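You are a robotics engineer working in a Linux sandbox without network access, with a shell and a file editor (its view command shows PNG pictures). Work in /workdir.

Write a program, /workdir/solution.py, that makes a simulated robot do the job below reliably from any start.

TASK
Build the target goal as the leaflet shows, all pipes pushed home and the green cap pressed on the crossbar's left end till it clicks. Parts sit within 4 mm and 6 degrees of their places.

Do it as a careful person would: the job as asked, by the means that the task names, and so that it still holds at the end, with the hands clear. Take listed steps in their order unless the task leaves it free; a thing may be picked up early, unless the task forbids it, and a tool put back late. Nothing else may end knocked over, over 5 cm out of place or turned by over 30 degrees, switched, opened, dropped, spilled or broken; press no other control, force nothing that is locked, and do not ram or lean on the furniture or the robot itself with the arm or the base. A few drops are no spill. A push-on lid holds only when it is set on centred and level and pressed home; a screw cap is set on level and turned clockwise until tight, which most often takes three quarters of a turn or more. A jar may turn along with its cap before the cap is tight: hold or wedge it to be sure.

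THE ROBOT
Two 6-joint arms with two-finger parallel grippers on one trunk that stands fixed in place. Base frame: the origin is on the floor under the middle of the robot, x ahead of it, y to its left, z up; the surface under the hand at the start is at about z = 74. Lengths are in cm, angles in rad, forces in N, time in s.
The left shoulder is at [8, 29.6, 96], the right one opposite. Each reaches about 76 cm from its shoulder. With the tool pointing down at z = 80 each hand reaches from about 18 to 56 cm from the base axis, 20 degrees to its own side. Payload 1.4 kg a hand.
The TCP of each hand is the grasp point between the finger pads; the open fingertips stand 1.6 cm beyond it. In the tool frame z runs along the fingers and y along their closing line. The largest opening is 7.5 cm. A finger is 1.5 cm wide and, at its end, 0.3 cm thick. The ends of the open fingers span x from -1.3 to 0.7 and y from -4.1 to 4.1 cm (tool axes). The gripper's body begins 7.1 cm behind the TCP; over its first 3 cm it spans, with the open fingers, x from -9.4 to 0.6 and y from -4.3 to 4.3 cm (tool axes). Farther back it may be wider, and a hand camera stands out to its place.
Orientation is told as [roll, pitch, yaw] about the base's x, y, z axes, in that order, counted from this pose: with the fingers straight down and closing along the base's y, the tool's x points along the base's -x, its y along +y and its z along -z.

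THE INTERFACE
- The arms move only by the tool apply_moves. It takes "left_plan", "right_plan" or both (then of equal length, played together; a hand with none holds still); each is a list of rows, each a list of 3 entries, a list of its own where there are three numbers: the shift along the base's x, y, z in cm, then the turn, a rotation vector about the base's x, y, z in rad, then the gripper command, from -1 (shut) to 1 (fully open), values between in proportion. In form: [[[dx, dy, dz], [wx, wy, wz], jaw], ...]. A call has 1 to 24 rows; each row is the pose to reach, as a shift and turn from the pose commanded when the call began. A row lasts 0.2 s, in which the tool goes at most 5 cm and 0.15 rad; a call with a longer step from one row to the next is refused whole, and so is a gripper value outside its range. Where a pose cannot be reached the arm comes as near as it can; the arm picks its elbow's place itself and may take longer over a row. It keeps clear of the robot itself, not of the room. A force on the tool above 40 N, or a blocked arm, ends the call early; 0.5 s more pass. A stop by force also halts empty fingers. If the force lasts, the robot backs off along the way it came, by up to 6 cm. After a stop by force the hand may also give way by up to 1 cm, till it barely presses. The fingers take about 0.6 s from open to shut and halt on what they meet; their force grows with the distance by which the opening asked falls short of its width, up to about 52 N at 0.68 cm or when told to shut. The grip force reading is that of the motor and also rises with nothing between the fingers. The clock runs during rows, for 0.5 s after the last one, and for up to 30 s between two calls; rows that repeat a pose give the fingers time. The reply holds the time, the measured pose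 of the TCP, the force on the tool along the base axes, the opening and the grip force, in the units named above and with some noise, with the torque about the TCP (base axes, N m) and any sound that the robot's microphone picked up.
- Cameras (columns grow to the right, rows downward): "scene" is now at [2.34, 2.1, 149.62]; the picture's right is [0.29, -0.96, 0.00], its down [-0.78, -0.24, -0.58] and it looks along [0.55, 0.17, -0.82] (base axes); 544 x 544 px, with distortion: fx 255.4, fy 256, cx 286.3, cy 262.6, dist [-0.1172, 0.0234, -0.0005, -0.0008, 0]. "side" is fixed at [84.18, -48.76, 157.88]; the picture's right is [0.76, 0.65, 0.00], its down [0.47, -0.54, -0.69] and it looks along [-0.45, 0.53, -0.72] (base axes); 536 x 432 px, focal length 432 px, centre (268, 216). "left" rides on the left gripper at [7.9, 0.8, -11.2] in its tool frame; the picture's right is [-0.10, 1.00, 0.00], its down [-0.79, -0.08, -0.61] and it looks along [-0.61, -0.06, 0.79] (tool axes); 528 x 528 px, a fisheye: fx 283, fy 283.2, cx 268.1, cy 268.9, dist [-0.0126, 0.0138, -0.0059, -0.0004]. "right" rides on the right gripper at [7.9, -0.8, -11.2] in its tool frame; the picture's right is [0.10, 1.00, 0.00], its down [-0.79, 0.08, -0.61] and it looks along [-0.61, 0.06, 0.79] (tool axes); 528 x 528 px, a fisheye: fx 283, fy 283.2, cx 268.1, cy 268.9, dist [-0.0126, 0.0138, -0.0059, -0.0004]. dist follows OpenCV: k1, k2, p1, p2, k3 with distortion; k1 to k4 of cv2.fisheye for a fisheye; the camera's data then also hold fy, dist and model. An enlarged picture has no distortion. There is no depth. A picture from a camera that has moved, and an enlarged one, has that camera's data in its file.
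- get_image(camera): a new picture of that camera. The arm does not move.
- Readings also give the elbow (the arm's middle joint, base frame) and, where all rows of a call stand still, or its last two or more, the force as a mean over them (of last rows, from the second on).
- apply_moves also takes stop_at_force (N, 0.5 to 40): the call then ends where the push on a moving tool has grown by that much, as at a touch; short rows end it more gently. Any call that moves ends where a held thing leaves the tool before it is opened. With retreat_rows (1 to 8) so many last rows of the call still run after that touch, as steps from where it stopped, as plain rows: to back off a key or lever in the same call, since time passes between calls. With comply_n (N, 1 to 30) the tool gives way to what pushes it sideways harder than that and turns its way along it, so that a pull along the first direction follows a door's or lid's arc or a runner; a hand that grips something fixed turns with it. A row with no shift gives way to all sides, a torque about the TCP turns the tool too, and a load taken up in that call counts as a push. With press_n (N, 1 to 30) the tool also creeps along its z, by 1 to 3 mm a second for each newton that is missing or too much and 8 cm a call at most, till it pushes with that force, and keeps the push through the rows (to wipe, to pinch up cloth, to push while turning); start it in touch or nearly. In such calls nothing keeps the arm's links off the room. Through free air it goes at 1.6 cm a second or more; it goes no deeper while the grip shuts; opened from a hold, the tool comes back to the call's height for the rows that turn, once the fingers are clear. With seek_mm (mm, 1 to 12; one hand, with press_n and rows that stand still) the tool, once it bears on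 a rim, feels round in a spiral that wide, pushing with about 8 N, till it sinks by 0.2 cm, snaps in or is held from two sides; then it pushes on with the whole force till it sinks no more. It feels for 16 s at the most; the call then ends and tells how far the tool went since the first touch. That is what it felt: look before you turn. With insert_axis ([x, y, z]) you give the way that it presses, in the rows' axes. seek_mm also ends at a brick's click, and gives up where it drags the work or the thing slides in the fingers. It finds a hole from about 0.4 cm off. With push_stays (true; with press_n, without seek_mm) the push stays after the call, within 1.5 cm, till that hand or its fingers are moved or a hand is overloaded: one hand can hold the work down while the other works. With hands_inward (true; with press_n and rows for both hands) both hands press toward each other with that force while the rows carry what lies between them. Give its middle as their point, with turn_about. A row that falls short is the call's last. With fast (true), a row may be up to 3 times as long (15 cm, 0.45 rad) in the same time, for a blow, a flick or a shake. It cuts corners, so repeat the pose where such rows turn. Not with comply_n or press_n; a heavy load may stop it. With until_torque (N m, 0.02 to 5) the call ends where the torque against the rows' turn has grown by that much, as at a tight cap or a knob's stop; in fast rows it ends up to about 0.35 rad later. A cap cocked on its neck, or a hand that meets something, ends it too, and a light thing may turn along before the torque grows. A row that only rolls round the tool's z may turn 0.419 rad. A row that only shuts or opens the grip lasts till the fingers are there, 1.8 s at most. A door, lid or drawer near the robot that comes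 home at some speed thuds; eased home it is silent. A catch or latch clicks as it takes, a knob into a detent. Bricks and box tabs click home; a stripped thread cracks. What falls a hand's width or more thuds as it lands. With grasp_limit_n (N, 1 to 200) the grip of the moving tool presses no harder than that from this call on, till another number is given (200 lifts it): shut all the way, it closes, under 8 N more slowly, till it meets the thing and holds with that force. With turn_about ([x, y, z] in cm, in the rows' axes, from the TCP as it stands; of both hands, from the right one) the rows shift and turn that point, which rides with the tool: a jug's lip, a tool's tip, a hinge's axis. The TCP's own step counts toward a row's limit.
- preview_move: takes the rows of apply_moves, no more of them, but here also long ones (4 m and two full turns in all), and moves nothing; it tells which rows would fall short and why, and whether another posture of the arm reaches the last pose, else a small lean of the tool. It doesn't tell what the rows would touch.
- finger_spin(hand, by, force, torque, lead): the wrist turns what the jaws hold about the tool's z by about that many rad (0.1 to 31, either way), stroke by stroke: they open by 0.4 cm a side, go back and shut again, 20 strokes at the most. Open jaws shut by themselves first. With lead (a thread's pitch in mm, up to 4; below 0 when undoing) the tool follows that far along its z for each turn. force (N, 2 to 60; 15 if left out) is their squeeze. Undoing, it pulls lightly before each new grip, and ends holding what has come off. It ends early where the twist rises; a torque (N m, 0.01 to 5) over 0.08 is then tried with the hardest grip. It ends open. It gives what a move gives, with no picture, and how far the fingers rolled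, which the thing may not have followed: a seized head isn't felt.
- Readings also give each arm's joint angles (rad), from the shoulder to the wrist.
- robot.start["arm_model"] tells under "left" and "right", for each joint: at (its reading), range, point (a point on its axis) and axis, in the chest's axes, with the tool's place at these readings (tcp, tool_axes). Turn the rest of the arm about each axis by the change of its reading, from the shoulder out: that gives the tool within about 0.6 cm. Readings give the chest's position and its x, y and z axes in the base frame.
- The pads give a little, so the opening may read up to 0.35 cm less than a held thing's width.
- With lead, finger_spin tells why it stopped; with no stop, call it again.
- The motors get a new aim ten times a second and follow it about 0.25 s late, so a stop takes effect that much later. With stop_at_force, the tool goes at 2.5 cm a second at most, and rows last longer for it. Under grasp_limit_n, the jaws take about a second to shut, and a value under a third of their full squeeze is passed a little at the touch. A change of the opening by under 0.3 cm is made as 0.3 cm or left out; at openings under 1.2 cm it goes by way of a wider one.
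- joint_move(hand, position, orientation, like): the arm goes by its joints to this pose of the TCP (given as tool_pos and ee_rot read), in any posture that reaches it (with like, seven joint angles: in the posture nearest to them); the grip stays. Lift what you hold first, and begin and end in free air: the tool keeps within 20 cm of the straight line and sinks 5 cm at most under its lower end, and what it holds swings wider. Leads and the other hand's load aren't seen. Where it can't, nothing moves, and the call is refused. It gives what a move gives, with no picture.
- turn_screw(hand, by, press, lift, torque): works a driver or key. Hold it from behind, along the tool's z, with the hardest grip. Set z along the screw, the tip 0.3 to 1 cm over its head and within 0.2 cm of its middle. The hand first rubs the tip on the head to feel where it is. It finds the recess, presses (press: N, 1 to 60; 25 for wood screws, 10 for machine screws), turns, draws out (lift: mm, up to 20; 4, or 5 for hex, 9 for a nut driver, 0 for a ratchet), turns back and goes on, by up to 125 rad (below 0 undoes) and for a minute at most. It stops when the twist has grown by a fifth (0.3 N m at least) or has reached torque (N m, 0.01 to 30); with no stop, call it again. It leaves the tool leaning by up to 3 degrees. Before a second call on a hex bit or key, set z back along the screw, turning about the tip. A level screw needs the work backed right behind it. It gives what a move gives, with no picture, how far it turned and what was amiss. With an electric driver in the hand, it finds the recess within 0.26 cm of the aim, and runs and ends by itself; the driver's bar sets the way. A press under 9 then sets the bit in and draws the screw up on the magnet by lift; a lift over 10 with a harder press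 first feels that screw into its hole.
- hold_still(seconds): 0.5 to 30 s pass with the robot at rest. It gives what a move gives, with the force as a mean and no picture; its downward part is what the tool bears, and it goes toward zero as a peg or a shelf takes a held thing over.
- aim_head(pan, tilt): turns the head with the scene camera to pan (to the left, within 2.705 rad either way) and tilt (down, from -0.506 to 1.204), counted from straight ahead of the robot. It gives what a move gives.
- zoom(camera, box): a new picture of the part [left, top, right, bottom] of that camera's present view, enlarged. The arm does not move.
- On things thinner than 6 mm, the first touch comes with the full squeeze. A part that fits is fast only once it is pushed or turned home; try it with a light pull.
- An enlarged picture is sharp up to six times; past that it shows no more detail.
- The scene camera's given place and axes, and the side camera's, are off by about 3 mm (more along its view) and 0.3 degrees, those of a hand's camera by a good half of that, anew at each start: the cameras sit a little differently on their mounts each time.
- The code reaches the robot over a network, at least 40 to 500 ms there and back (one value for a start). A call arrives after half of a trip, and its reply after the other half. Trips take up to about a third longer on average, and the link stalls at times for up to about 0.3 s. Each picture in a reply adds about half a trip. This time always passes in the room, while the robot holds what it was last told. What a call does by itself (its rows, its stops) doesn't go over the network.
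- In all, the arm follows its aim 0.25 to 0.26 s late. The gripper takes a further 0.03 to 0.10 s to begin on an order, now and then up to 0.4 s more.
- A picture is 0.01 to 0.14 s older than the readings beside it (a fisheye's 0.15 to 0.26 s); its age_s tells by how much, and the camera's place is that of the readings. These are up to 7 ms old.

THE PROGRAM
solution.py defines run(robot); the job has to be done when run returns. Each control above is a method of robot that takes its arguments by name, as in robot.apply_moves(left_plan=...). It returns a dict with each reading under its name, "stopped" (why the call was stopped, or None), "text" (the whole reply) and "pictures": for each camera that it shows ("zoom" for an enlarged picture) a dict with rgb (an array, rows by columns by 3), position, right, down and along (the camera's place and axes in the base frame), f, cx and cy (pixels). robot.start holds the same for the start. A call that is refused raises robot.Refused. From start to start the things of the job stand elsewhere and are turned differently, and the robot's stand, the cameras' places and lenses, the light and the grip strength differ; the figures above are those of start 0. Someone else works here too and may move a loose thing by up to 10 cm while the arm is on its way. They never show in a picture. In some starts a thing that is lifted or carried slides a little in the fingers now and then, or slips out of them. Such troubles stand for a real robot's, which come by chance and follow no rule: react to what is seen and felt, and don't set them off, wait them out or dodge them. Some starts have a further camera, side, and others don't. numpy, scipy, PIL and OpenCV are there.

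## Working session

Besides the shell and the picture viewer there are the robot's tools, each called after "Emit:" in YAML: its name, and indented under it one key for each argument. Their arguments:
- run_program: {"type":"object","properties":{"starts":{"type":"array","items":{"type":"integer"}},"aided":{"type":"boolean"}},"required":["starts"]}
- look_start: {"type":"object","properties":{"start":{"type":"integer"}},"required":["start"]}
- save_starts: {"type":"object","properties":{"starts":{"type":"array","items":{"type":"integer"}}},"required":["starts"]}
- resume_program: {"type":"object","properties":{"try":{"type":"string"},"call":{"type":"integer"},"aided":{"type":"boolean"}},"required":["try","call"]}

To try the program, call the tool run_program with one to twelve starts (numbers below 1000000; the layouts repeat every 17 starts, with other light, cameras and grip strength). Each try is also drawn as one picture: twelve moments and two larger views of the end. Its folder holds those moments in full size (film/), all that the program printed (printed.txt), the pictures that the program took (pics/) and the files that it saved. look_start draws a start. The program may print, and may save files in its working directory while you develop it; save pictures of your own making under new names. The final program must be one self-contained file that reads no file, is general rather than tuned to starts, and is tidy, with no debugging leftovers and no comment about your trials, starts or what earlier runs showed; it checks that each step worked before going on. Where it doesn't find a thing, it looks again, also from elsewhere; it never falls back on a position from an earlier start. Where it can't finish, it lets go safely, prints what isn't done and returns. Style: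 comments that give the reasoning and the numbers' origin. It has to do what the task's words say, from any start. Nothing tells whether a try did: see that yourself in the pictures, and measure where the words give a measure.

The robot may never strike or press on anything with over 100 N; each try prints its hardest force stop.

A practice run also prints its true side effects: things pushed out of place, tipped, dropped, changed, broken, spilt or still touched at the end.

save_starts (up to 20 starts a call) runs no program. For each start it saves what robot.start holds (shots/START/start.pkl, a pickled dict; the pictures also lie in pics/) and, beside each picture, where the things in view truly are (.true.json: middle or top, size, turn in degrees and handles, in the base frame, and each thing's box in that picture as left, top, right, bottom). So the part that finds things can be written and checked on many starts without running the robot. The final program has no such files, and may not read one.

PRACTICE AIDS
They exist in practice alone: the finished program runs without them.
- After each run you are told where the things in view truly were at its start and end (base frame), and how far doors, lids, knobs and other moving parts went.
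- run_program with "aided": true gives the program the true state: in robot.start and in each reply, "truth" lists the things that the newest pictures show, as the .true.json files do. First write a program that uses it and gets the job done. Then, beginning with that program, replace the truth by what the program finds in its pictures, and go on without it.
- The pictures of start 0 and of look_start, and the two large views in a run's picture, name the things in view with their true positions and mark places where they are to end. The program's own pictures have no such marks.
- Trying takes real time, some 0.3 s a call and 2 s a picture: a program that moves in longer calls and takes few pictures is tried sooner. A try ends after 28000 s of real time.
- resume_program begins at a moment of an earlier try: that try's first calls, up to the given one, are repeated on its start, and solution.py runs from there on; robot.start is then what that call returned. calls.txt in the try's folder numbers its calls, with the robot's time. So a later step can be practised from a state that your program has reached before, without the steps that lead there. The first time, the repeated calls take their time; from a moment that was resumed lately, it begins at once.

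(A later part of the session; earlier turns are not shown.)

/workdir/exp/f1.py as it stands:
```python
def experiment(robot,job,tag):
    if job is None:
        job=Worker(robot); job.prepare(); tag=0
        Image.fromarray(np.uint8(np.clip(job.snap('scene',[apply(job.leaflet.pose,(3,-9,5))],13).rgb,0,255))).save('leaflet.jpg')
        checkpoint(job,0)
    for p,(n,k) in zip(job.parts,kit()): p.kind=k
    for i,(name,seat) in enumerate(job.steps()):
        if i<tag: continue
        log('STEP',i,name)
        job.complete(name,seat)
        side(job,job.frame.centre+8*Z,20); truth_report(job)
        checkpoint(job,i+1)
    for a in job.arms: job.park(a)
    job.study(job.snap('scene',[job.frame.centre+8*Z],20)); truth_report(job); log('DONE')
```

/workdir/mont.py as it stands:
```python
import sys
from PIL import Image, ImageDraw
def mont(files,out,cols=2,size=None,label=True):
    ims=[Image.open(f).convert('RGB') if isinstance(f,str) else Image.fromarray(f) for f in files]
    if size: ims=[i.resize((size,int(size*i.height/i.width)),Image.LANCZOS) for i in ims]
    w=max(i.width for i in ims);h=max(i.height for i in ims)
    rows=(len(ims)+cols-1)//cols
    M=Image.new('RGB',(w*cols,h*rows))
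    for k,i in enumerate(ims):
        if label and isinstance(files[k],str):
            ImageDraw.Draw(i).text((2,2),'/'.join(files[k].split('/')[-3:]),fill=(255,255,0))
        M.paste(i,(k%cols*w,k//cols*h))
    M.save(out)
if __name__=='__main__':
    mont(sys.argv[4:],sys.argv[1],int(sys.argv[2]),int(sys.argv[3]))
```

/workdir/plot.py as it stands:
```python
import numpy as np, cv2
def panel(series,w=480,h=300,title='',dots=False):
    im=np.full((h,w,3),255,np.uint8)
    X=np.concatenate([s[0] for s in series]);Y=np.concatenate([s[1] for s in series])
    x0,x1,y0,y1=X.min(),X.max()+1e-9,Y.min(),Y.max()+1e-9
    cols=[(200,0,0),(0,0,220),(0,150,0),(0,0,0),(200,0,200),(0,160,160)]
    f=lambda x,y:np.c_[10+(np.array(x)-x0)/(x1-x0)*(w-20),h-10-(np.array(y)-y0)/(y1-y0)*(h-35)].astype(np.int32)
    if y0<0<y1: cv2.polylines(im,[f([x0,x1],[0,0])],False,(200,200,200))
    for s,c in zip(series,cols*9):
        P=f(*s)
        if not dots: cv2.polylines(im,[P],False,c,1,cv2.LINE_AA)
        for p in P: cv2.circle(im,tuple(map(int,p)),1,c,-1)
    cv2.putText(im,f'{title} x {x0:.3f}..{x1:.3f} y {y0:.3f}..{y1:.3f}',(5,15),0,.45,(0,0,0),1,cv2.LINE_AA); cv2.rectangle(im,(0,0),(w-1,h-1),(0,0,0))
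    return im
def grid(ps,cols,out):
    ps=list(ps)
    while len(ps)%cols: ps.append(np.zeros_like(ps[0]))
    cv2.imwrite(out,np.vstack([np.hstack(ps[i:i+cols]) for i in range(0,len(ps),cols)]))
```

```bash
cd /workdir && cat src/70_plan.py
```

```text
# ======================================================================================
# Planning: clear paths, grasps, and the way of a part from hand to hand to its seat.
# ======================================================================================

CLUTTER = 77.0               # top of the trays' rims, cradles and holders
UNSEEN = box((15, 100), (-80, 80), (TABLE, 86.5))    # as high as the tallest part stands
STANDOFF = 4.5               # a hand comes straight in from this far, and leaves so
FINGER_ROOM = 1.8            # by this much the fingers are opened wider than a part
REGRASP = 3.0                # the cost of a change of grasp; an easy posture costs about 0.5


def cheapest_path(costs, true_cost):
    """The cheapest path from node 0 to node 1. The given costs are hopeful; an edge's true
    cost is only worked out once it lies on the best path."""
    checked = set()
    while True:
        total, before = dijkstra(costs, indices=0, return_predecessors=True)
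        if np.isinf(total[1]):
            return None
        path = [1]
        while path[0] != 0:
            path.insert(0, int(before[path[0]]))
        fresh = [edge for edge in itertools.pairwise(path) if edge not in checked]
        if not fresh:
            return path
        for edge in fresh:
            checked.add(edge)
            costs[edge] = true_cost(*edge)
            if np.isinf(costs[edge]):
                break


@functools.lru_cache
def fingers_skin(opening):
    return skin_of(fingers_shape(opening), 1.8)


def backed(tool, by=STANDOFF):
    return tool @ shift(-by * Z)


class Planner(Room):
    def obstacles(self, skip=(), arms=()):
        """Parts at rest, the robot's body and the named arms with their loads, as (pose, solids)."""
        parts = [p for p in self.known if p not in skip and (p.holder is None or p.holder in arms)]
        fixed = ROBOT_BODY if self.known else ROBOT_BODY + [UNSEEN]
        return ([(p.pose, p.solids) for p in parts] + [(np.eye(4), fixed)] + self.stands
                + [body for arm in arms for body in arm.bodies()])

    def clearance(self, arm, q, opening, obstacles, load=None):
        """For each posture, the gap to the nearest obstacle (3 cm at most), and the height of
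        the lowest point. `load` gives the points of a held part in the tool frame."""
        tips = fingers_skin(round(opening, 1))
        tips = tips if load is None else np.vstack([tips, load])
        points = [apply(arm.tool_at(q), np.vstack([tips, arm.palm_skin]))]
        radii = [np.zeros(len(tips)), np.full(len(arm.palm_skin), 0.5)]
        for a, b, radius in arm.limbs(q):
            n = int(norm(b[0] - a[0]) / 4) + 2
            points.append(np.linspace(a, b, n, axis=1)[:, 1:])
            radii.append(np.full(n - 1, radius + 0.7))
        points, radii = np.concatenate(points, axis=1), np.concatenate(radii)
        # The wall on the left stands at least a hand's width beyond the parts.
        wall = max([50] + [p.centre[1] + 11 for p in self.known if p.holder is None])
        gaps = np.minimum(wall - points[..., 1], np.where(radii > 0, points[..., 2] - CLUTTER, 3))
        gaps = np.minimum(gaps - radii, 3)
        low, high = (points - radii[:, None]).min(axis=(0, 1)), (points + radii[:, None]).max(axis=(0, 1))
        radii, squares = np.broadcast_to(radii, gaps.shape), np.sum(points ** 2, axis=2)
        for T, solids in obstacles:
            for solid in solids:
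                centre, reach = apply(T, solid.centre), solid.reach + 3
                if norm(centre - np.clip(centre, low, high)) < reach:
                    near = squares - 2 * points @ centre + centre @ centre < (reach + radii) ** 2
                    if near.any():
                        distance = solid.distance(apply(inv(T), points[near])) - radii[near]
                        gaps[near] = np.minimum(gaps[near], distance)
        return np.c_[gaps.min(axis=1), points[..., 2].min(axis=1)]

    def travel(self, arm, goal):
        """Takes an arm to a posture along a path that is clear of everything."""
        if arm.adrift:
            self.resync(arm)
        obstacles = self.obstacles(arms=[self.other(arm)])
        load = apply(arm.part.value, arm.part.skin) if arm.part else None
        opening = arm.opening if arm.part else max(arm.opening, arm.jaw)
        ends = np.array([arm.q, goal])
        at_ends = self.clearance(arm, ends, opening, obstacles, load)

        def clear(q, wanted):
            """Near the ends a path may be as tight as they are."""
            away = norm((q[:, None] - ends) * LEVERS, axis=2)
            needed = np.minimum((at_ends - 0.25 + 0.1 * away[..., None]).min(axis=1), wanted)
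            return np.all(self.clearance(arm, q, opening, obstacles, load) >= needed, axis=1)

        for count, wanted in ((0, (2.5, 81)), (70, (2.2, 81)), (250, (1.0, 79))):
            shares = np.clip(self.rng.uniform(-0.25, 1.25, (count, 1)), 0, 1)
            # Leaning the shoulder back or stretching the elbow lifts the hand.
            stray = self.rng.normal((0, -0.25, -0.15, 0.15, 0, 0), (0.2, 0.25, 0.3, 0.35, 0.3, 0.4), (count, 6))
            nodes = ends[0] + shares * (ends[1] - ends[0]) + stray * self.rng.uniform(0.1, 1.3, (count, 1))
            nodes = np.vstack([ends, nodes[arm.leeway(nodes) > 0.1]])
            nodes = nodes[clear(nodes, wanted) | (np.arange(len(nodes)) < 2)]
            lengths = norm((nodes[:, None] - nodes) * LEVERS, axis=2) + 1

            def true_length(i, j):
                line = np.linspace(nodes[i], nodes[j], int(lengths[i, j] / 1.5) + 2)
                return lengths[i, j] if clear(line, wanted).all() else np.inf

            if path := cheapest_path(lengths, true_length):
                marks = np.r_[0, np.cumsum(lengths[path[:-1], path[1:]])]
                shares = np.linspace(0, 1, int(marks[-1] / 3.2) + 4)[1:]
                eased = marks[-1] * (shares - 0.7 * np.sin(2 * np.pi * shares) / (2 * np.pi))
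                eased = np.sort(np.r_[eased, marks[1:-1]])
                return self.follow(arm, np.array([np.interp(eased, marks, q) for q in nodes[path].T]).T)
        raise Setback(f"no clear path for the {arm.name} arm")

    def park(self, arm, high=False):
        """Draws an arm back over its own shoulder; raised high, it hides nothing from the head."""
        goal = np.array([-0.15, -0.6, 1.2 if high else 1.9, 1.2, np.pi / 2, 0])
        if np.abs(arm.q - goal).max() > 0.1:
            self.travel(arm, goal)

    def stance(self, arm, part, grasp, T, lift, obstacles, floor=0.0, spare=0.14, push=0.0):
        """The cost of holding a part with a grasp at pose T, of moving it by `lift` from there and
        of pushing it the other way; and the twin of the pose that does it best."""
        tools = T @ part.kind.twins @ grasp.tool
        way = np.linspace(0 * lift, lift, int(norm(lift) / 4) + 2)
        q = arm.posture_for(np.stack([shift(by) @ tools for by in way] + [backed(tools)], 1))
        strain = arm.strain(q[:, 0], -push * unit(lift), T[:3, 3])
        pushing = q[:, 0] + strain
        leeway = np.minimum(arm.leeway(q).min(axis=1), arm.leeway(pushing) + 0.1)
        costs = (grasp.cost + 0.15 / np.maximum(leeway, 0.01) + 0.1 * np.abs(q[:, 0, 4] - np.pi / 2)
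                 + norm(strain, axis=1))
        # The robot refuses a command that would take the hand into its body, even as a push.
        refused = distance_to(ROBOT_BODY, apply(arm.tool_at(pushing), arm.outline)).min(axis=1) < 3
        order = [k for k in np.argsort(costs) if leeway[k] > spare and not refused[k]]
        for some in (order[:4], order[4:]):
            if some:
                room = self.clearance(arm, q[some].reshape(-1, 6), grasp.width + FINGER_ROOM, obstacles)
                gaps, lowest = room.reshape(len(some), -1, 2).min(axis=1).T
                total = costs[some] + 0.4 / np.maximum(gaps, 0.01) + np.maximum(floor + 0.3 - lowest, 0)
                total[(gaps < 2 * spare) | (lowest < floor - 0.7)] = np.inf
                if np.isfinite(total.min()):
                    return total.min(), part.kind.twins[some[total.argmin()]]
        return np.inf, None

    def meeting(self, giver, part, held, grasp):
        """The cost of passing a part to the other hand, the giver's posture for it, and the twin
        of the part to which the new grasp applies."""
        taker = self.other(giver)
        relative = inv(held.tool) @ part.kind.twins @ grasp.tool
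        gaps = np.full(len(relative), 2.0)
        for arms, widths, poses in (((giver, taker), (held.width, grasp.width), relative),
                                    ((taker, giver), (grasp.width, held.width), inv(relative))):
            still, moving = (round(width + FINGER_ROOM, 1) for width in widths)
            points = np.vstack([fingers_skin(moving), arms[1].palm_skin])
            for by in (0, STANDOFF):
                live = gaps > 0.3
                distances = distance_to(arms[0].palm + fingers_shape(still), apply(backed(poses[live], by), points))
                gaps[live] = np.minimum(gaps[live], distances.min(axis=1))
        twins = np.flatnonzero(gaps > 0.3)
        offers = self.offers(giver)
        tools = giver.tool_at(offers)[:, None] @ relative[twins]
        q = taker.posture_for(np.stack([tools, backed(tools)], 2))
        leeway = np.minimum(taker.leeway(q).min(axis=2), giver.leeway(offers)[:, None])
        costs = 0.3 / np.maximum(leeway, 0.01) + 0.8 / gaps[twins] + (tools[..., 2, 3] - 90) / 30
        obstacles, load = self.obstacles(skip=[part]), apply(inv(held.tool), part.skin)
        for flat in np.argsort(costs, axis=None)[:12]:
            i, k = np.unravel_index(flat, costs.shape)
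            if leeway[i, k] < 0.2:
                break
            if (self.clearance(giver, offers[i:i + 1], held.width, obstacles, load) < (2.5, 81)).any():
                continue
            around = obstacles + giver.bodies(offers[i])[1:]
            if (self.clearance(taker, q[i, k], grasp.width + FINGER_ROOM, around) > (1.5, 80)).all():
                if self.clearance(giver, offers[i:i + 1], held.width, taker.bodies(q[i, k, 0])[1:])[0, 0] > 1:
                    return costs[i, k], offers[i], part.kind.twins[twins[k]]
        return np.inf, None, None

    @functools.lru_cache
    def offers(self, arm):
        """Random easy postures that hold something out between the two shoulders."""
        rng = np.random.default_rng(1)
        places = rng.uniform((25, -10, 86), (46, 10, 112), (12000, 3))
        tools = pose(places, Rotation.from_quat(rng.normal(size=(len(places), 4))).as_matrix())
        q = arm.inverse(np.stack([tools, backed(tools)], 1))
        return q[arm.leeway(q).min(axis=1) > 0.25, 0][:500]

    def useful_grasps(self, part):
        """The grasps in which only the fingers' pads meet the part."""
        result = []
        for grasp in part.kind.grasps:
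            fingers = fingers_skin(round(grasp.width + FINGER_ROOM, 1))
            tools = np.array([backed(grasp.tool, by) for by in (0, 2, STANDOFF)])
            if (distance_to(part.solids, apply(tools, fingers)).min() > 0.3
                    and distance_to(self.left.palm, apply(inv(tools), part.skin)).min() > 0.8):
                result.append(grasp)
        return result

    def route(self, part, seat):
        """The next move on the cheapest way of a part to its seat:
        ("pick", arm, grasp, twin), ("pass", posture, grasp, twin), ("put", pose) or ("fit", twin)."""
        holds = [(arm, grasp) for arm in self.arms for grasp in self.useful_grasps(part)]
        spots = self.free_spots(part, UPRIGHT) if part.reach < 6.2 and "target" not in part.name else []
        nodes = [part.holder and (part.holder, Grasp(inv(part.value), part.holder.width, 0)), None, *holds, *spots]
        obstacles = self.obstacles(skip=[part])
        costs, moves = np.full((len(nodes),) * 2, np.inf), {}
        in_hand = [i for i, node in enumerate(nodes) if isinstance(node, tuple)]
        for i in in_hand:
            arm, grasp = nodes[i]
            spare = 0.14 if i else 0.08
            if not part.holder:
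                costs[0, i], twin = self.stance(arm, part, grasp, part.pose, self.lift(part), obstacles, self.floor(part))
                moves[0, i] = "pick", arm, grasp, twin
            if arm.name in seat.hands:
                costs[i, 1], twin = self.stance(arm, part, grasp, seat.pose, seat.lift, obstacles, 0, spare, seat.force)
                moves[i, 1] = "fit", twin
            for j in in_hand:
                if j and nodes[j][0] is not arm:
                    costs[i, j] = REGRASP + 2 + nodes[j][1].cost
            for j, spot in enumerate(spots, 2 + len(holds)):
                cost, twin = self.stance(arm, part, grasp, spot, 3 * Z, obstacles, TABLE + 0.9, spare)
                if twin is not None:
                    costs[i, j], costs[j, i] = cost + REGRASP, cost if i else np.inf
                    moves[i, j] = "put", spot @ twin

        def true_cost(i, j):
            if i in in_hand and j in in_hand:
                cost, posture, twin = self.meeting(nodes[i][0], part, nodes[i][1], nodes[j][1])
                moves[i, j] = "pass", posture, nodes[j][1], twin
                return costs[i, j] + max(cost - 1.8, 0)
            return costs[i, j]

        path = cheapest_path(costs, true_cost)
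        if path is None:
            raise Setback(f"no way to bring the {part.name} to its place")
        return moves[0, path[1]]

    @staticmethod
    def lift(part):
        """How a part is lifted clear of its pegs, holder or cradles."""
        return Z * (8 if part.name == "net" else 4.5)

    @staticmethod
    def floor(part):
        """The height of the table or tray on which a part lies."""
        return min(apply(part.pose, part.skin)[:, 2].min(), TRAY)

    def free_spots(self, part, rest):
        """Poses on the bare table in front of the frame where a part can be set down."""
        points = apply(rest, part.skin)
        rest = shift((*-apply(rest, part.middle)[:2], TABLE - points[:, 2].min())) @ rest
        yaws = (0,) if part.round and abs(rest[2, 2]) > 0.5 else (-45, 0, 45, 90)
        for x, y in itertools.product((-14, -17, -11), (0, 4, -4)):
            spots = [pose((*self.frame.centre[:2] + (x, y), 0), rot(Z * yaw * DEG)) @ rest for yaw in yaws]
            spots = [spot for spot in spots if all(distance_to(solids, apply(inv(T) @ spot, part.skin)).min() > 2
                                                   for T, solids in self.obstacles(skip=[part]))]
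            if spots:
                return spots
        return []

    def viewpoint(self, arm, point, avoid, also=(), lowest=80):
        """A posture from which an arm's camera sees a point well, if possible from a direction
        across `avoid`. The arm keeps clear of `also` too, and above the height `lowest`."""
        yaw, dip, distance, up, aside = np.array(list(itertools.product(
            np.arange(-150, 151, 15) * DEG, np.array([12, 25, 40, 60]) * DEG, (19, 25, 33, 44),
            (-0.15, 0.25), (-0.45, 0, 0.45)))).T
        # The line of sight passes the fingertips on the camera's side, so they hide nothing.
        sights = tool_axes(yaw, np.pi / 2 - dip)
        R = sights @ spin(-Y, up) @ spin(X, aside)
        eyes = point - distance[:, None] * sights[..., 2]
        q = arm.posture_for(pose(eyes - R @ arm.camera.value[:3, 3], R))
        leeway = arm.leeway(q)
        costs = distance / 25 + 0.1 / np.maximum(leeway, 0.01) + np.abs(dip - 0.4) + 0.3 * np.abs(aside)
        costs += 2.5 * (sights[..., 2] @ unit(avoid)) ** 2
        obstacles = self.obstacles(arms=[self.other(arm)]) + list(also)
        order = [k for k in np.argsort(costs) if leeway[k] > 0.12]
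        for first in range(0, len(order), 30):
            some = order[first:first + 30]
            for k, room in zip(some, self.clearance(arm, q[some], arm.jaw, obstacles)):
                # The point lies within a part, so test the sight of places just in front of it.
                marks = point + np.array([(0, 0, -3.5), (1, 1.3, -3.5), (1, -1.3, -3.5), (-1, 0, -3.5)]) @ sights[k].T
                if (room > (2.4, lowest)).all() and not hidden(marks, eyes[k], [(*o, 0.2) for o in obstacles]).any():
                    return q[k]
        return None
```

```bash
cd /workdir && cat src/80_job.py; cat tmp/f1.py dev.py
```

```text
# ======================================================================================
# Handling the parts.
# ======================================================================================

FIRM, LIGHT = 32, 4          # N for push fits (they take up to about 25) and for loose ones
# How far (cm, degrees) a part commonly shifts unnoticed: on the table, and in the tool's axes.
ON_TABLE, IN_HAND = ((0.12, 0.12, 0.05), (0.4, 0.4, 1.2)), ((0.15, 0.01, 0.15), (0.2, 2, 0.2))


class Seat:
    """Where a part belongs. It goes in along its own -z and takes `force` N to go home.

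    `mouths` lists for each opening or pipe end that it meets: the host, the point of the host,
    and the point of the part that arrives there when `depth` cm are still to go. `play` is how
    far off it may arrive. `gates` lists all the heights at which the part has to be lined up."""

    def __init__(self, frame, mouths, depth, force, play, axes=np.eye(3), gates=None, hands=("left", "right")):
        self.frame, self.axes, self.hands = frame, axes, hands
        self.depth, self.force, self.play = depth, force, play
        self.hosts, self.points, tips = zip(*mouths)
        self.tips, self.gates = np.array(tips, float), gates or [depth]

    @property
    def mouths(self):
        return np.array([apply(host.pose, point) for host, point in zip(self.hosts, self.points)])

    @property
    def pose(self):
        R, mouths = self.frame.pose[:3, :3] @ self.axes, self.mouths
        R = rot(swing(R @ (self.tips[-1] - self.tips[0]), mouths[-1] - mouths[0])) @ R
        return pose(mouths.mean(axis=0), R) @ shift(-self.tips.mean(axis=0) - self.depth * Z)

    @property
    def lift(self):
        return self.pose[:3, 2] * (self.gates[0] + 2.5)

    def offset(self, part):
        """The part's shift and turn from its place, in the seat's axes."""
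        T = inv(self.pose) @ part.pose
        return T[:3, 3], swing(Z, T[:3, 2]) if part.round else rotvec(T[:3, :3])

    def height(self, part):
        return self.offset(part)[0][2]

    def engages(self, part):
        """Whether the part is past the first mouth."""
        place, tilt = self.offset(part)
        return part.known and -1 < place[2] < self.gates[0] - 0.2 and norm(place[:2]) < 2 and norm(tilt) < 0.2

    def in_line(self, part, height, aside=(0, 0)):
        """The part's pose when it is lined up and has this far to go."""
        goal = self.pose @ shift((*aside, height))
        if part.round:
            goal[:3, :3] = rot(swing(part.pose[:3, 2], goal[:3, 2])) @ part.pose[:3, :3]
        return goal


class Worker(Planner):
    def review(self, view):
        """Fits all that is known to a view, and gives up as lost what is plainly not there."""
        for part in self.known:
            if part.parent is None:
                part.loosen((0.08, 0.08, 0), (0, 0, 0.3 * DEG), shift(part.centre))
        for part, result in self.study(view).items():
            if result.share <= FITS and part.parent is None and self.in_sight(view, part) > 0.6:
                if not self.locate(view, part, *ON_TABLE, shift(part.centre)):
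                    part.lose()

    def survey(self):
        """Looks over the whole table with the head's camera for whatever is missing."""
        for arm in self.arms:
            self.park(arm, high=True)
        tiles = [self.snap("scene", [(45, y, TRAY)], 35) for y in (38, 0, -38)]
        for view in tiles:
            self.review(view)
        for part in self.parts:
            if not part.known:
                self.search(part, [self.snap("scene")] if part is self.leaflet else tiles)

    def overlook(self, arm, point, avoid):
        """Looks at a stretch of the table from a hand, which also teaches the arm's errors."""
        posture = self.viewpoint(arm, point, avoid, lowest=89)
        if posture is not None:
            self.travel(arm, posture)
            self.review(self.snap(arm.name))
            if missing := [part for part in self.parts if not part.known]:
                view = self.snap(arm.name, [point], 0.48 * norm(point - arm.camera.pose[:3, 3]))
                for part in missing:
                    self.search(part, [view])

    def find(self, parts):
        """Makes sure that these parts are known: looks from the head, then from the hands."""
        if all(part.known for part in parts):
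            return
        self.survey()
        spots = [np.array([x, y, TRAY]) for x in (30, 55) for y in (48, 24, 1, -1, -24, -48)]
        for part in parts:
            last = part.centre
            for spot in sorted(spots, key=lambda spot: norm(spot - last)):
                if not part.known:
                    arm = self.left if spot[1] > 0 else self.right
                    self.park(self.other(arm))
                    self.overlook(arm, spot, spot - self.scene.pose[:3, 3])
            if not part.known:
                raise Setback(f"the {part.name} is nowhere to be seen")

    def check_grip(self, arm):
        """Measures how a part sits in the fingers, between which it may have slid or swung."""
        part = arm.part
        if not self.locate(self.snap(arm.name), part, *IN_HAND, arm.hand.pose):
            part.loosen(IN_HAND[0], np.multiply(IN_HAND[1], DEG), arm.hand.pose)
        if not arm.holds():
            raise Setback(f"the {part.name} has slipped out")

    def reach(self, arm, part, grasp):
        """Brings the open fingers around a part."""
        arm.jaw = min(grasp.width + FINGER_ROOM, FULL_OPENING)
        self.travel(arm, arm.posture_for(backed(part.pose @ grasp.tool)))
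        for attempt in range(5):
            view = self.snap(arm.name, apply(part.pose, part.skin), 3.0)
            if attempt:
                part.loosen(0.03, 0.3 * DEG, shift(part.centre))
                self.study(view)
            elif not self.locate(view, part, *ON_TABLE, shift(part.centre)) and part.parent is None:
                part.lose()
                raise Setback(f"the {part.name} is not where it was")
            tool = part.pose @ grasp.tool
            if part.parent is None:          # keep the fingertips off the table
                lowest = apply(tool, fingers_skin(round(arm.jaw, 1)))[:, 2].min()
                tool = shift(Z * max(self.floor(part) + 0.25 - lowest, 0)) @ tool
            distance, angle = gap(arm.hand.pose, tool)
            if distance < 0.12 + 0.06 * attempt and angle < 2 * DEG:
                return
            if not attempt and gap(arm.hand.pose, backed(tool))[0] > 0.5:
                self.glide(arm, backed(tool))
            self.glide(arm, tool, 1.0)
        if gap(arm.hand.pose, tool)[0] > 0.8:
            raise Setback(f"something keeps the fingers from the {part.name}")

    def close(self, arm, part, grasp):
        self.grip(arm, 0, part.kind.squeeze)
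        arm.width, arm.anchor = grasp.width, arm.motors
        if not arm.holds():
            raise Setback(f"the fingers missed the {part.name}")
        part.attach(arm.hand)
        part.holder, arm.part = arm, part
        # The closing fingers centre the part and square it up between their pads.
        part.loosen((0.05, 0.3, 0.05), np.array([2, 0.7, 2]) * DEG, arm.hand.pose)
        marks = apply(grasp.tool, [(0, 0, 0), (3, 0, 0), (0, 0, 3)])
        part.pin(marks * Z if part.round else marks, arm.hand, Y, 0, 0.06)

    def let_go(self, arm):
        """Opens the fingers and draws the hand back."""
        part, arm.part = arm.part, None
        if part and part.holder is arm:
            part.holder = None
            part.attach(self.frame if part.fitted else None)
        self.grip(arm, arm.opening + FINGER_ROOM)
        self.glide(arm, backed(arm.hand.pose))

    def pick(self, part, arm, grasp, twin):
        self.park(self.other(arm))
        part.relabel(twin)
        self.reach(arm, part, grasp)
        self.close(arm, part, grasp)
        self.glide(arm, shift(self.lift(part)) @ arm.hand.pose, 0.8)
        self.check_grip(arm)

    def hand_over(self, part, posture, grasp, twin):
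        giver, taker = part.holder, self.other(part.holder)
        self.park(taker)
        self.travel(giver, posture)
        part.relabel(twin)
        self.reach(taker, part, grasp)
        self.close(taker, part, grasp)
        self.let_go(giver)
        self.check_grip(taker)
        self.park(giver)

    def put(self, part, spot):
        arm = part.holder
        self.travel(arm, arm.posture_for(shift(3 * Z) @ spot @ inv(part.value)))
        self.check_grip(arm)
        self.glide(arm, spot @ inv(part.value), 0.5)
        self.let_go(arm)

    def bring(self, part, seat):
        """Gets a part into a hand that can fit it."""
        for _ in range(8):
            action, *details = self.route(part, seat)
            if action == "fit":
                return part.relabel(inv(details[0]))
            {"pick": self.pick, "pass": self.hand_over, "put": self.put}[action](part, *details)
        raise Setback(f"no grasp of the {part.name} suits its place")

    def steer(self, part, goal, lever, slant):
        """Makes a small move of a held part. Each joint that moves adds its scatter, so only
        those are used that are worth it. A turn counts like the shift that it gives at `lever`;
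        an error along the goal's z counts less, and `slant` skews that direction."""
        arm, T = part.holder, part.pose
        weights = np.diag([1, 1, 0.3, lever, lever, 0.5 if part.round else lever])
        weights[:2, 2] = -slant
        weights = weights @ np.kron(np.eye(2), goal[:3, :3].T)
        J = weights @ arm.twists(arm.q, T[:3, 3])
        miss = weights @ np.r_[goal[:3, 3] - T[:3, 3], rotvec(goal[:3, :3] @ T[:3, :3].T)]
        options = []
        for used in itertools.product((0, 1), repeat=6):
            K = J * used
            step = np.linalg.solve(K.T @ K + 0.3 * np.eye(6), K.T @ miss)
            options.append((np.sum((miss - K @ step) ** 2) + np.sum((K * SCATTER) ** 2) / 2, tuple(step)))
        step = np.array(min(options[1:])[1])
        self.follow(arm, np.linspace(arm.q, arm.q + step, int(norm(step * LEVERS) / 0.4) + 2)[1:])

    def watch(self, part, seat, cameras):
        """Looks at a held part and the mouths of its seat; tells whether both were made out."""
        part.loosen((0.02, 0.003, 0.02), np.array([0.03, 0.2, 0.03]) * DEG, part.holder.hand.pose)
        self.frame.loosen((0.03, 0.03, 0.002), (0, 0, 0.1 * DEG))
        seen = set()
        for name, mouth in itertools.product(cameras, seat.mouths):
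            view = self.snap(name, mouth + np.outer((-2, 4), seat.pose[:3, 2]), 2.5)
            results = self.study(view, [p for p in self.known if p.fitted or p is part])
            seen |= {p for p, result in results.items() if result.share > FITS}
        return part in seen and not seen.isdisjoint(seat.hosts)

    def post_helper(self, part, seat):
        """Sends the other hand to watch the seat; returns the names of the cameras to use."""
        arm, helper = part.holder, self.other(part.holder)
        mouth = min(seat.mouths, key=lambda at: norm(at - part.pose[:3, 3]) + 0.1 * norm(at - helper.base))
        lowest = arm.bodies(arm.posture_for(seat.in_line(part, 0) @ inv(part.value)))
        posture = None if helper.part else self.viewpoint(helper, mouth, mouth - arm.camera.pose[:3, 3], lowest)
        if posture is None:
            return [arm.name, "scene"]
        self.travel(helper, posture)
        self.review(self.snap(helper.name))
        if not self.frame.known:
            raise Setback("the frame is not where it was")
        return [arm.name, helper.name]

    def enter(self, part, seat, gate, cameras):
        """Lines a held part up just short of a mouth and puts it in."""
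        arm = part.holder
        lever = max(4.0, norm(seat.tips, axis=1).max())
        for attempt in range(16):
            if not self.watch(part, seat, cameras):
                self.frame.loosen((0.3, 0.3, 0), (0, 0, 1 * DEG))
                self.check_grip(arm)
                if not self.watch(part, seat, {*cameras, "scene"}):
                    raise Setback(f"the {part.name} cannot be made out at its place")
            place, tilt = seat.offset(part)
            height = place[2] - gate
            if height < -0.2 and norm(place[:2]) < 0.3:
                return
            # The surest way in is an arc of the shoulder alone, aimed through the mouth.
            arc = arm.twists(arm.q, part.pose[:3, 3])[:3, 1] @ seat.pose[:3, :3]
            slant = arc[:2] / arc[2] if norm(arc[:2]) < 0.8 * abs(arc[2]) else np.zeros(2)
            misses = (place + np.cross(tilt, seat.tips))[:, :2] - slant * height
            ready = height < 0.8 and max(norm(misses, axis=1).max() / seat.play, norm(tilt) / (2 * DEG)) < 1 + attempt / 8
            aim = -0.6 if ready else max(0.35, height / 3)
            self.steer(part, seat.in_line(part, gate + aim, slant * aim), lever, slant)
            if ready and seat.height(part) - gate > -0.4:
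                self.press(part, seat, 4)
        raise Setback(f"the {part.name} does not go in")

    def press(self, part, seat, force):
        """Leans on a held part with a force along its seat, and keeps it in line."""
        arm = part.holder
        q = arm.posture_for(seat.in_line(part, seat.height(part)) @ inv(part.value))
        push, at = -force * seat.pose[:3, 2], part.pose[:3, 3]
        commands = {arm: arm.aim(arm.motors_for(q, arm.slack)) + arm.strain(q, push, at)}
        if backer := seat.hosts[0].holder:
            commands[backer] = backer.aim(backer.anchor) + backer.strain(backer.q, -push, at)
        self.send({a: [*np.linspace(a.command, goal, 4)[1:], goal, goal] for a, goal in commands.items()})

    def slide(self, part, seat, until):
        """Moves a loosely fitting part on along its seat, a short way at a time."""
        for _ in range(14):
            goal = max(seat.height(part) - 3, until)
            self.glide(part.holder, seat.in_line(part, goal) @ inv(part.value), 0.6)
            if goal == until or seat.height(part) > goal + 1:
                return

    def push_home(self, part, seat, least):
        """Raises the push whenever the part stops, till it stands at its full depth under well
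        more than it took to move it, and eases off again."""
        force = moved_at = 4
        for _ in range(30):
            before = seat.height(part)
            self.press(part, seat, force)
            # The links bend by about 0.3 mm for each N, which the readings take for depth.
            to_go = seat.height(part) + 0.03 * force
            if before - seat.height(part) > 0.5 and before > -0.3:
                moved_at = force
            elif force >= seat.force or to_go < 0.3 and force >= max(moved_at + 8, least):
                break
            else:
                force += 4
        self.press(part, seat, force / 4)
        self.press(part, seat, 0)

    def take_hold(self, part, arms, away):
        """Grips a part that is on the goal, ready to push it against the direction `away`."""
        obstacles = self.obstacles(skip=[part])
        _, twin, arm, grasp = min(((*self.stance(arm, part, grasp, part.pose, 0.5 * away, obstacles, push=FIRM), arm, grasp)
                                   for arm in arms for grasp in self.useful_grasps(part)), key=first)
        if twin is None:
            raise Setback(f"no hand can hold the {part.name}")
        self.park(self.other(arm))
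        grasp = grasp._replace(tool=twin @ grasp.tool)
        self.reach(arm, part, grasp)
        self.close(arm, part, grasp)

    def inspect(self, part, seat, cameras):
        """Checks that a part that has been let go sits in its place, well within 4 mm and 6 degrees."""
        self.frame.loosen((0.1, 0.1, 0.01), (0, 0, 0.5 * DEG))
        views = (self.snap(name, apply(part.pose, part.skin), 4.0) for name in reversed(cameras))
        if not any([self.locate(view, part, 0.1, 1, part.pose) for view in views]):
            part.lose()
            raise Setback(f"the {part.name} is not where it was put")
        place, tilt = seat.offset(part)
        if place[2] > 0.25 or norm(place[:2]) > 0.45 or norm(tilt) > 5 * DEG:
            raise Setback(f"the {part.name} is not home")

    def install(self, part, seat):
        """Takes a part from wherever it is, perhaps half way in, all the way home."""
        axis, host = seat.pose[:3, 2], seat.hosts[0]
        if not seat.engages(part):
            self.bring(part, seat)
        elif not part.holder:
            self.take_hold(part, [arm for arm in self.arms if arm.name in seat.hands], axis)
        arm = part.holder
        # The crossbar slides freely in the tees, so the other hand holds it against the cap.
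        if host.name == "crossbar" and not host.holder:
            self.take_hold(host, [self.other(arm)], -axis)
        if not seat.engages(part):
            if not host.holder:
                self.park(self.other(arm))
            self.travel(arm, arm.posture_for(shift(seat.lift) @ seat.pose @ inv(part.value)))
        for other in self.known:
            if other.parent is self.frame:
                other.loosen(0.04, 0.3 * DEG, shift(other.centre))
        self.check_grip(arm)
        for gate, next_stop in zip(seat.gates, [gate + 2 for gate in seat.gates[1:]] + [0]):
            cameras = self.post_helper(part, seat)
            if seat.height(part) > gate - 0.2:
                self.enter(part, seat, gate, cameras)
            if seat.force < FIRM:
                self.slide(part, seat, min(next_stop, seat.height(part)))
        self.push_home(part, seat, FIRM if host.holder or part.hints else 0)
        arm.hand.loosen(0.1, 0.3 * DEG)
        self.let_go(arm)
        self.inspect(part, seat, cameras)
        part.fitted = True
        part.attach(self.frame)
        if host.holder:
            self.let_go(host.holder)

    def recover(self, seat):
        """After a setback: notes what has slipped out, and gets the hands free."""
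        for arm in self.arms:
            if arm.adrift:
                self.resync(arm)
            part = arm.part
            if part and part.holder is arm and not part.fitted:
                self.grip(arm, 0, part.kind.squeeze)
                if not arm.holds():
                    arm.part = None
                    part.lose()
                    part.hints.append(seat.pose)
                elif not seat.engages(part) and norm(seat.offset(part)[0] - seat.gates[0] * Z) < 2:
                    self.glide(arm, shift(2.5 * seat.pose[:3, 2]) @ arm.hand.pose)
            if arm.jaw == 0 and not (arm.part and part.holder is arm and not part.fitted):
                self.let_go(arm)

    def complete(self, name, seat):
        """Carries out one step, trying again after each setback."""
        for tries_left in reversed(range(8)):
            try:
                like = [part for part in self.parts if part.name == name and not part.fitted]
                if tries_left < 7:
                    self.recover(seat)
                if not any(part.holder for part in like):
                    self.review(self.snap("scene", [part.centre for part in like], 15))
                self.find([self.frame] + like)
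                return self.install(min(like, key=lambda p: (not p.holder, norm(p.centre - seat.mouths[0]))), seat)
            except (Setback, self.robot.Refused):
                if not tries_left:
                    raise

    def prepare(self):
        """Finds all parts, and lets each hand see them from two sides."""
        self.read(self.robot.aim_head(pan=0.0, tilt=1.0))
        self.snap("scene")
        self.find(self.parts[:1] + self.parts[2:])
        for arm in self.arms:
            self.study(self.snap(arm.name))
            for aside, avoid in ((0, X), (27, Y)):
                self.overlook(arm, self.frame.centre + arm.side * aside * Y + 3 * Z, avoid)
            self.park(arm)

    def steps(self):
        """The leaflet's steps in order: yields a part's name and its seat."""
        frame, origin = self.frame, np.zeros(3)

        def fitted(name):
            return sorted((p for p in self.parts if p.name == name and p.fitted), key=lambda p: -p.centre[1])

        def sockets(name, x):
            for y in (HALF_WIDTH, -HALF_WIDTH):
                yield name, Seat(frame, [(frame, (x, y, SOCKET_TOP), origin)], SOCKET_TOP - SOCKET_FLOOR, FIRM, 0.08)

        def posts(name, host, length, depth, force, play):
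            for pipe in fitted(host):
                yield name, Seat(frame, [(pipe, length * Z, origin)], depth, force, play)

        yield from sockets("short pipe", HALF_DEPTH)
        tops = [(pipe, SHORT * Z, y * Y) for pipe, y in zip(fitted("short pipe"), (HALF_WIDTH, -HALF_WIDTH))]
        yield "net", Seat(frame, tops, SOCKET_FLOOR + SHORT - SOCKET_TOP, LIGHT, 0.12)
        yield from posts("black cap", "short pipe", SHORT, CAP_DEPTH, FIRM, 0.08)
        # The tall target goes in last, as it would be in the way of the hand.
        for colour, y in (("yellow", SLOT_PITCH), ("orange", -SLOT_PITCH), ("blue", 0)):
            yield colour + " target", Seat(frame, [(frame, (SLOT_X, y, SLOT_TOP), origin)], SLOT_TOP - PLATE, 8, 0.06)
        yield from sockets("long pipe", -HALF_DEPTH)
        yield from posts("pad", "long pipe", LONG, SOCKET_FLOOR + LONG - SOCKET_TOP, LIGHT, 0.12)
        yield from posts("tee", "long pipe", LONG, TEE_DEPTH, FIRM, 0.08)
        barrels = [(tee, (0, -TEE_HALF, TEE_AXIS), z * Z) for tee, z in zip(fitted("tee"), (0, 2 * HALF_WIDTH))]
        last = BAR_SHAFT - 2 * HALF_WIDTH
        yield "crossbar", Seat(frame, barrels, last, LIGHT, 0.12, rot(X * np.pi / 2), [BAR_SHAFT, last], ["right"])
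        yield "green cap", Seat(frame, [(fitted("crossbar")[0], origin, origin)], CAP_DEPTH, FIRM, 0.08, rot(-X * np.pi / 2), hands=["left"])
from dev import *
names={'goal frame':'frame','post pad':'pad','tee fitting':'tee','slip cap':'black cap','net panel':'net'}
class R: pass
def test(s,verbose=False):
    d=f'runs/014_start{s}'; r=R(); r.start=pickle.load(open(d+'/start.pkl','rb')); job=Worker(r)
    calls,_=pickle.load(open(d+'/calls.pkl','rb'))
    job.read([c for c in calls if c[1]=='aim_head'][-1][3])
    views=[]
    for f in sorted(glob.glob(d+'/pics/*zoom.png')):
        p=loadpic(f); views.append(View(p,Node(job.belief,camera_pose(p),sigmas((.3,.3,.5),.3*DEG)),job.balances['scene']))
    p=loadpic([f for f in sorted(glob.glob(d+'/pics/*scene.png')) if abs(json.load(open(f[:-3]+'json'))['along'][1])<.1][-1]); wide=[View(p,Node(job.belief,camera_pose(p),sigmas((.3,.3,.5),.3*DEG)),job.balances['scene'])]
    L=[]; sup=job.suppose
    def g(part,T,view):
        x=sup(part,T,view); L.append((x,part.centre)); return x
    job.suppose=g; out=[]
    for part in job.parts:
        L.clear(); t=time.time(); job.search(part,wide if part.name=="leaflet" else views); ok=part.known; t=time.time()-t
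        tr=[np.array(x['centre']) for x in r.start['truth'] if names.get(x['name'],x['name'])==part.name] or [part.centre]
        e=lambda c:min(norm(c-x) for x in tr)
        good=[(i,x) for i,(x,c) in enumerate(L[:-1]) if e(c)<2.4]; bad=[x for x,c in L[:-1] if e(c)>=2.4]
        out.append('%s%s r%d %d/%d'%('' if ok and e(part.centre)<2.4 else '!!',part.name[:3],good[0][0] if good else -1,100*max([x for i,x in good]+[0]),100*max(bad+[0])))
    print(s,' | '.join(out),flush=True)
    ims=[]
    for v in views:
        b=job.blockers(v.camera); ims.append(overlay(v,[Edges(v,p,[x[1:] for x in b if x[0] is not p]) for p in job.known],k=1))
    Image.fromarray(np.hstack(ims)).save(f'tmp/f{s}.png')
for s in sys.argv[1:]: test(int(s))
import os
os.environ.setdefault('OPENBLAS_NUM_THREADS','1')
import glob,json,pickle,sys,time
from PIL import Image
for _f in sorted(glob.glob('/workdir/src/*.py')): exec(compile(open(_f).read(),_f,'exec'))
from mont import mont
from plot import panel,grid
np.set_printoptions(precision=3,suppress=True,linewidth=200)
def loadpic(f):
    f=f.replace('.png','').replace('.json','')
    d=json.load(open(f+'.json')); d['rgb']=np.array(Image.open(f+'.png').convert('RGB')); return d
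def overlay(view,sets,k=2,extra=()):
    im=cv2.resize(np.clip(view.rgb,0,255).astype(np.uint8),None,fx=k,fy=k,interpolation=cv2.INTER_CUBIC)
    for e in sets:
        if not len(e): continue
        off,w=e.match(2.5)
        for p,o,ww in zip(e.uv,off,w):
            cv2.circle(im,tuple(np.round(((p+.5)*k-.5)*8).astype(int).tolist()),8,(0,255,0) if ww>0 and abs(o)<1.2 else (255,0,255),-1,cv2.LINE_AA,3)
    for T,solids in extra:
        eye=apply(inv(T),view.camera.pose[:3,3])
        for s in solids:
            for pts,*_ in s.edges(eye,.15):
                for p in view.pixels(apply(T,pts)):
                    if np.abs(p).max()<2000: cv2.circle(im,tuple(np.round((p+.5)*k-.5).astype(int).tolist()),0,(0,255,255),-1)
    return im

def loadcp(f):
    u=pickle.Unpickler(open(f,'rb')); u.persistent_load=lambda n: None if n=='TAP' else globals()[n]; return u.load()[0]
def gname(g):
    R=g.tool[:3,:3]; return 'at%s z%s x%s w%.1f'%(g.tool[:3,3].round(1),R[:,2].round(1),R[:,0].round(1),g.width)
```

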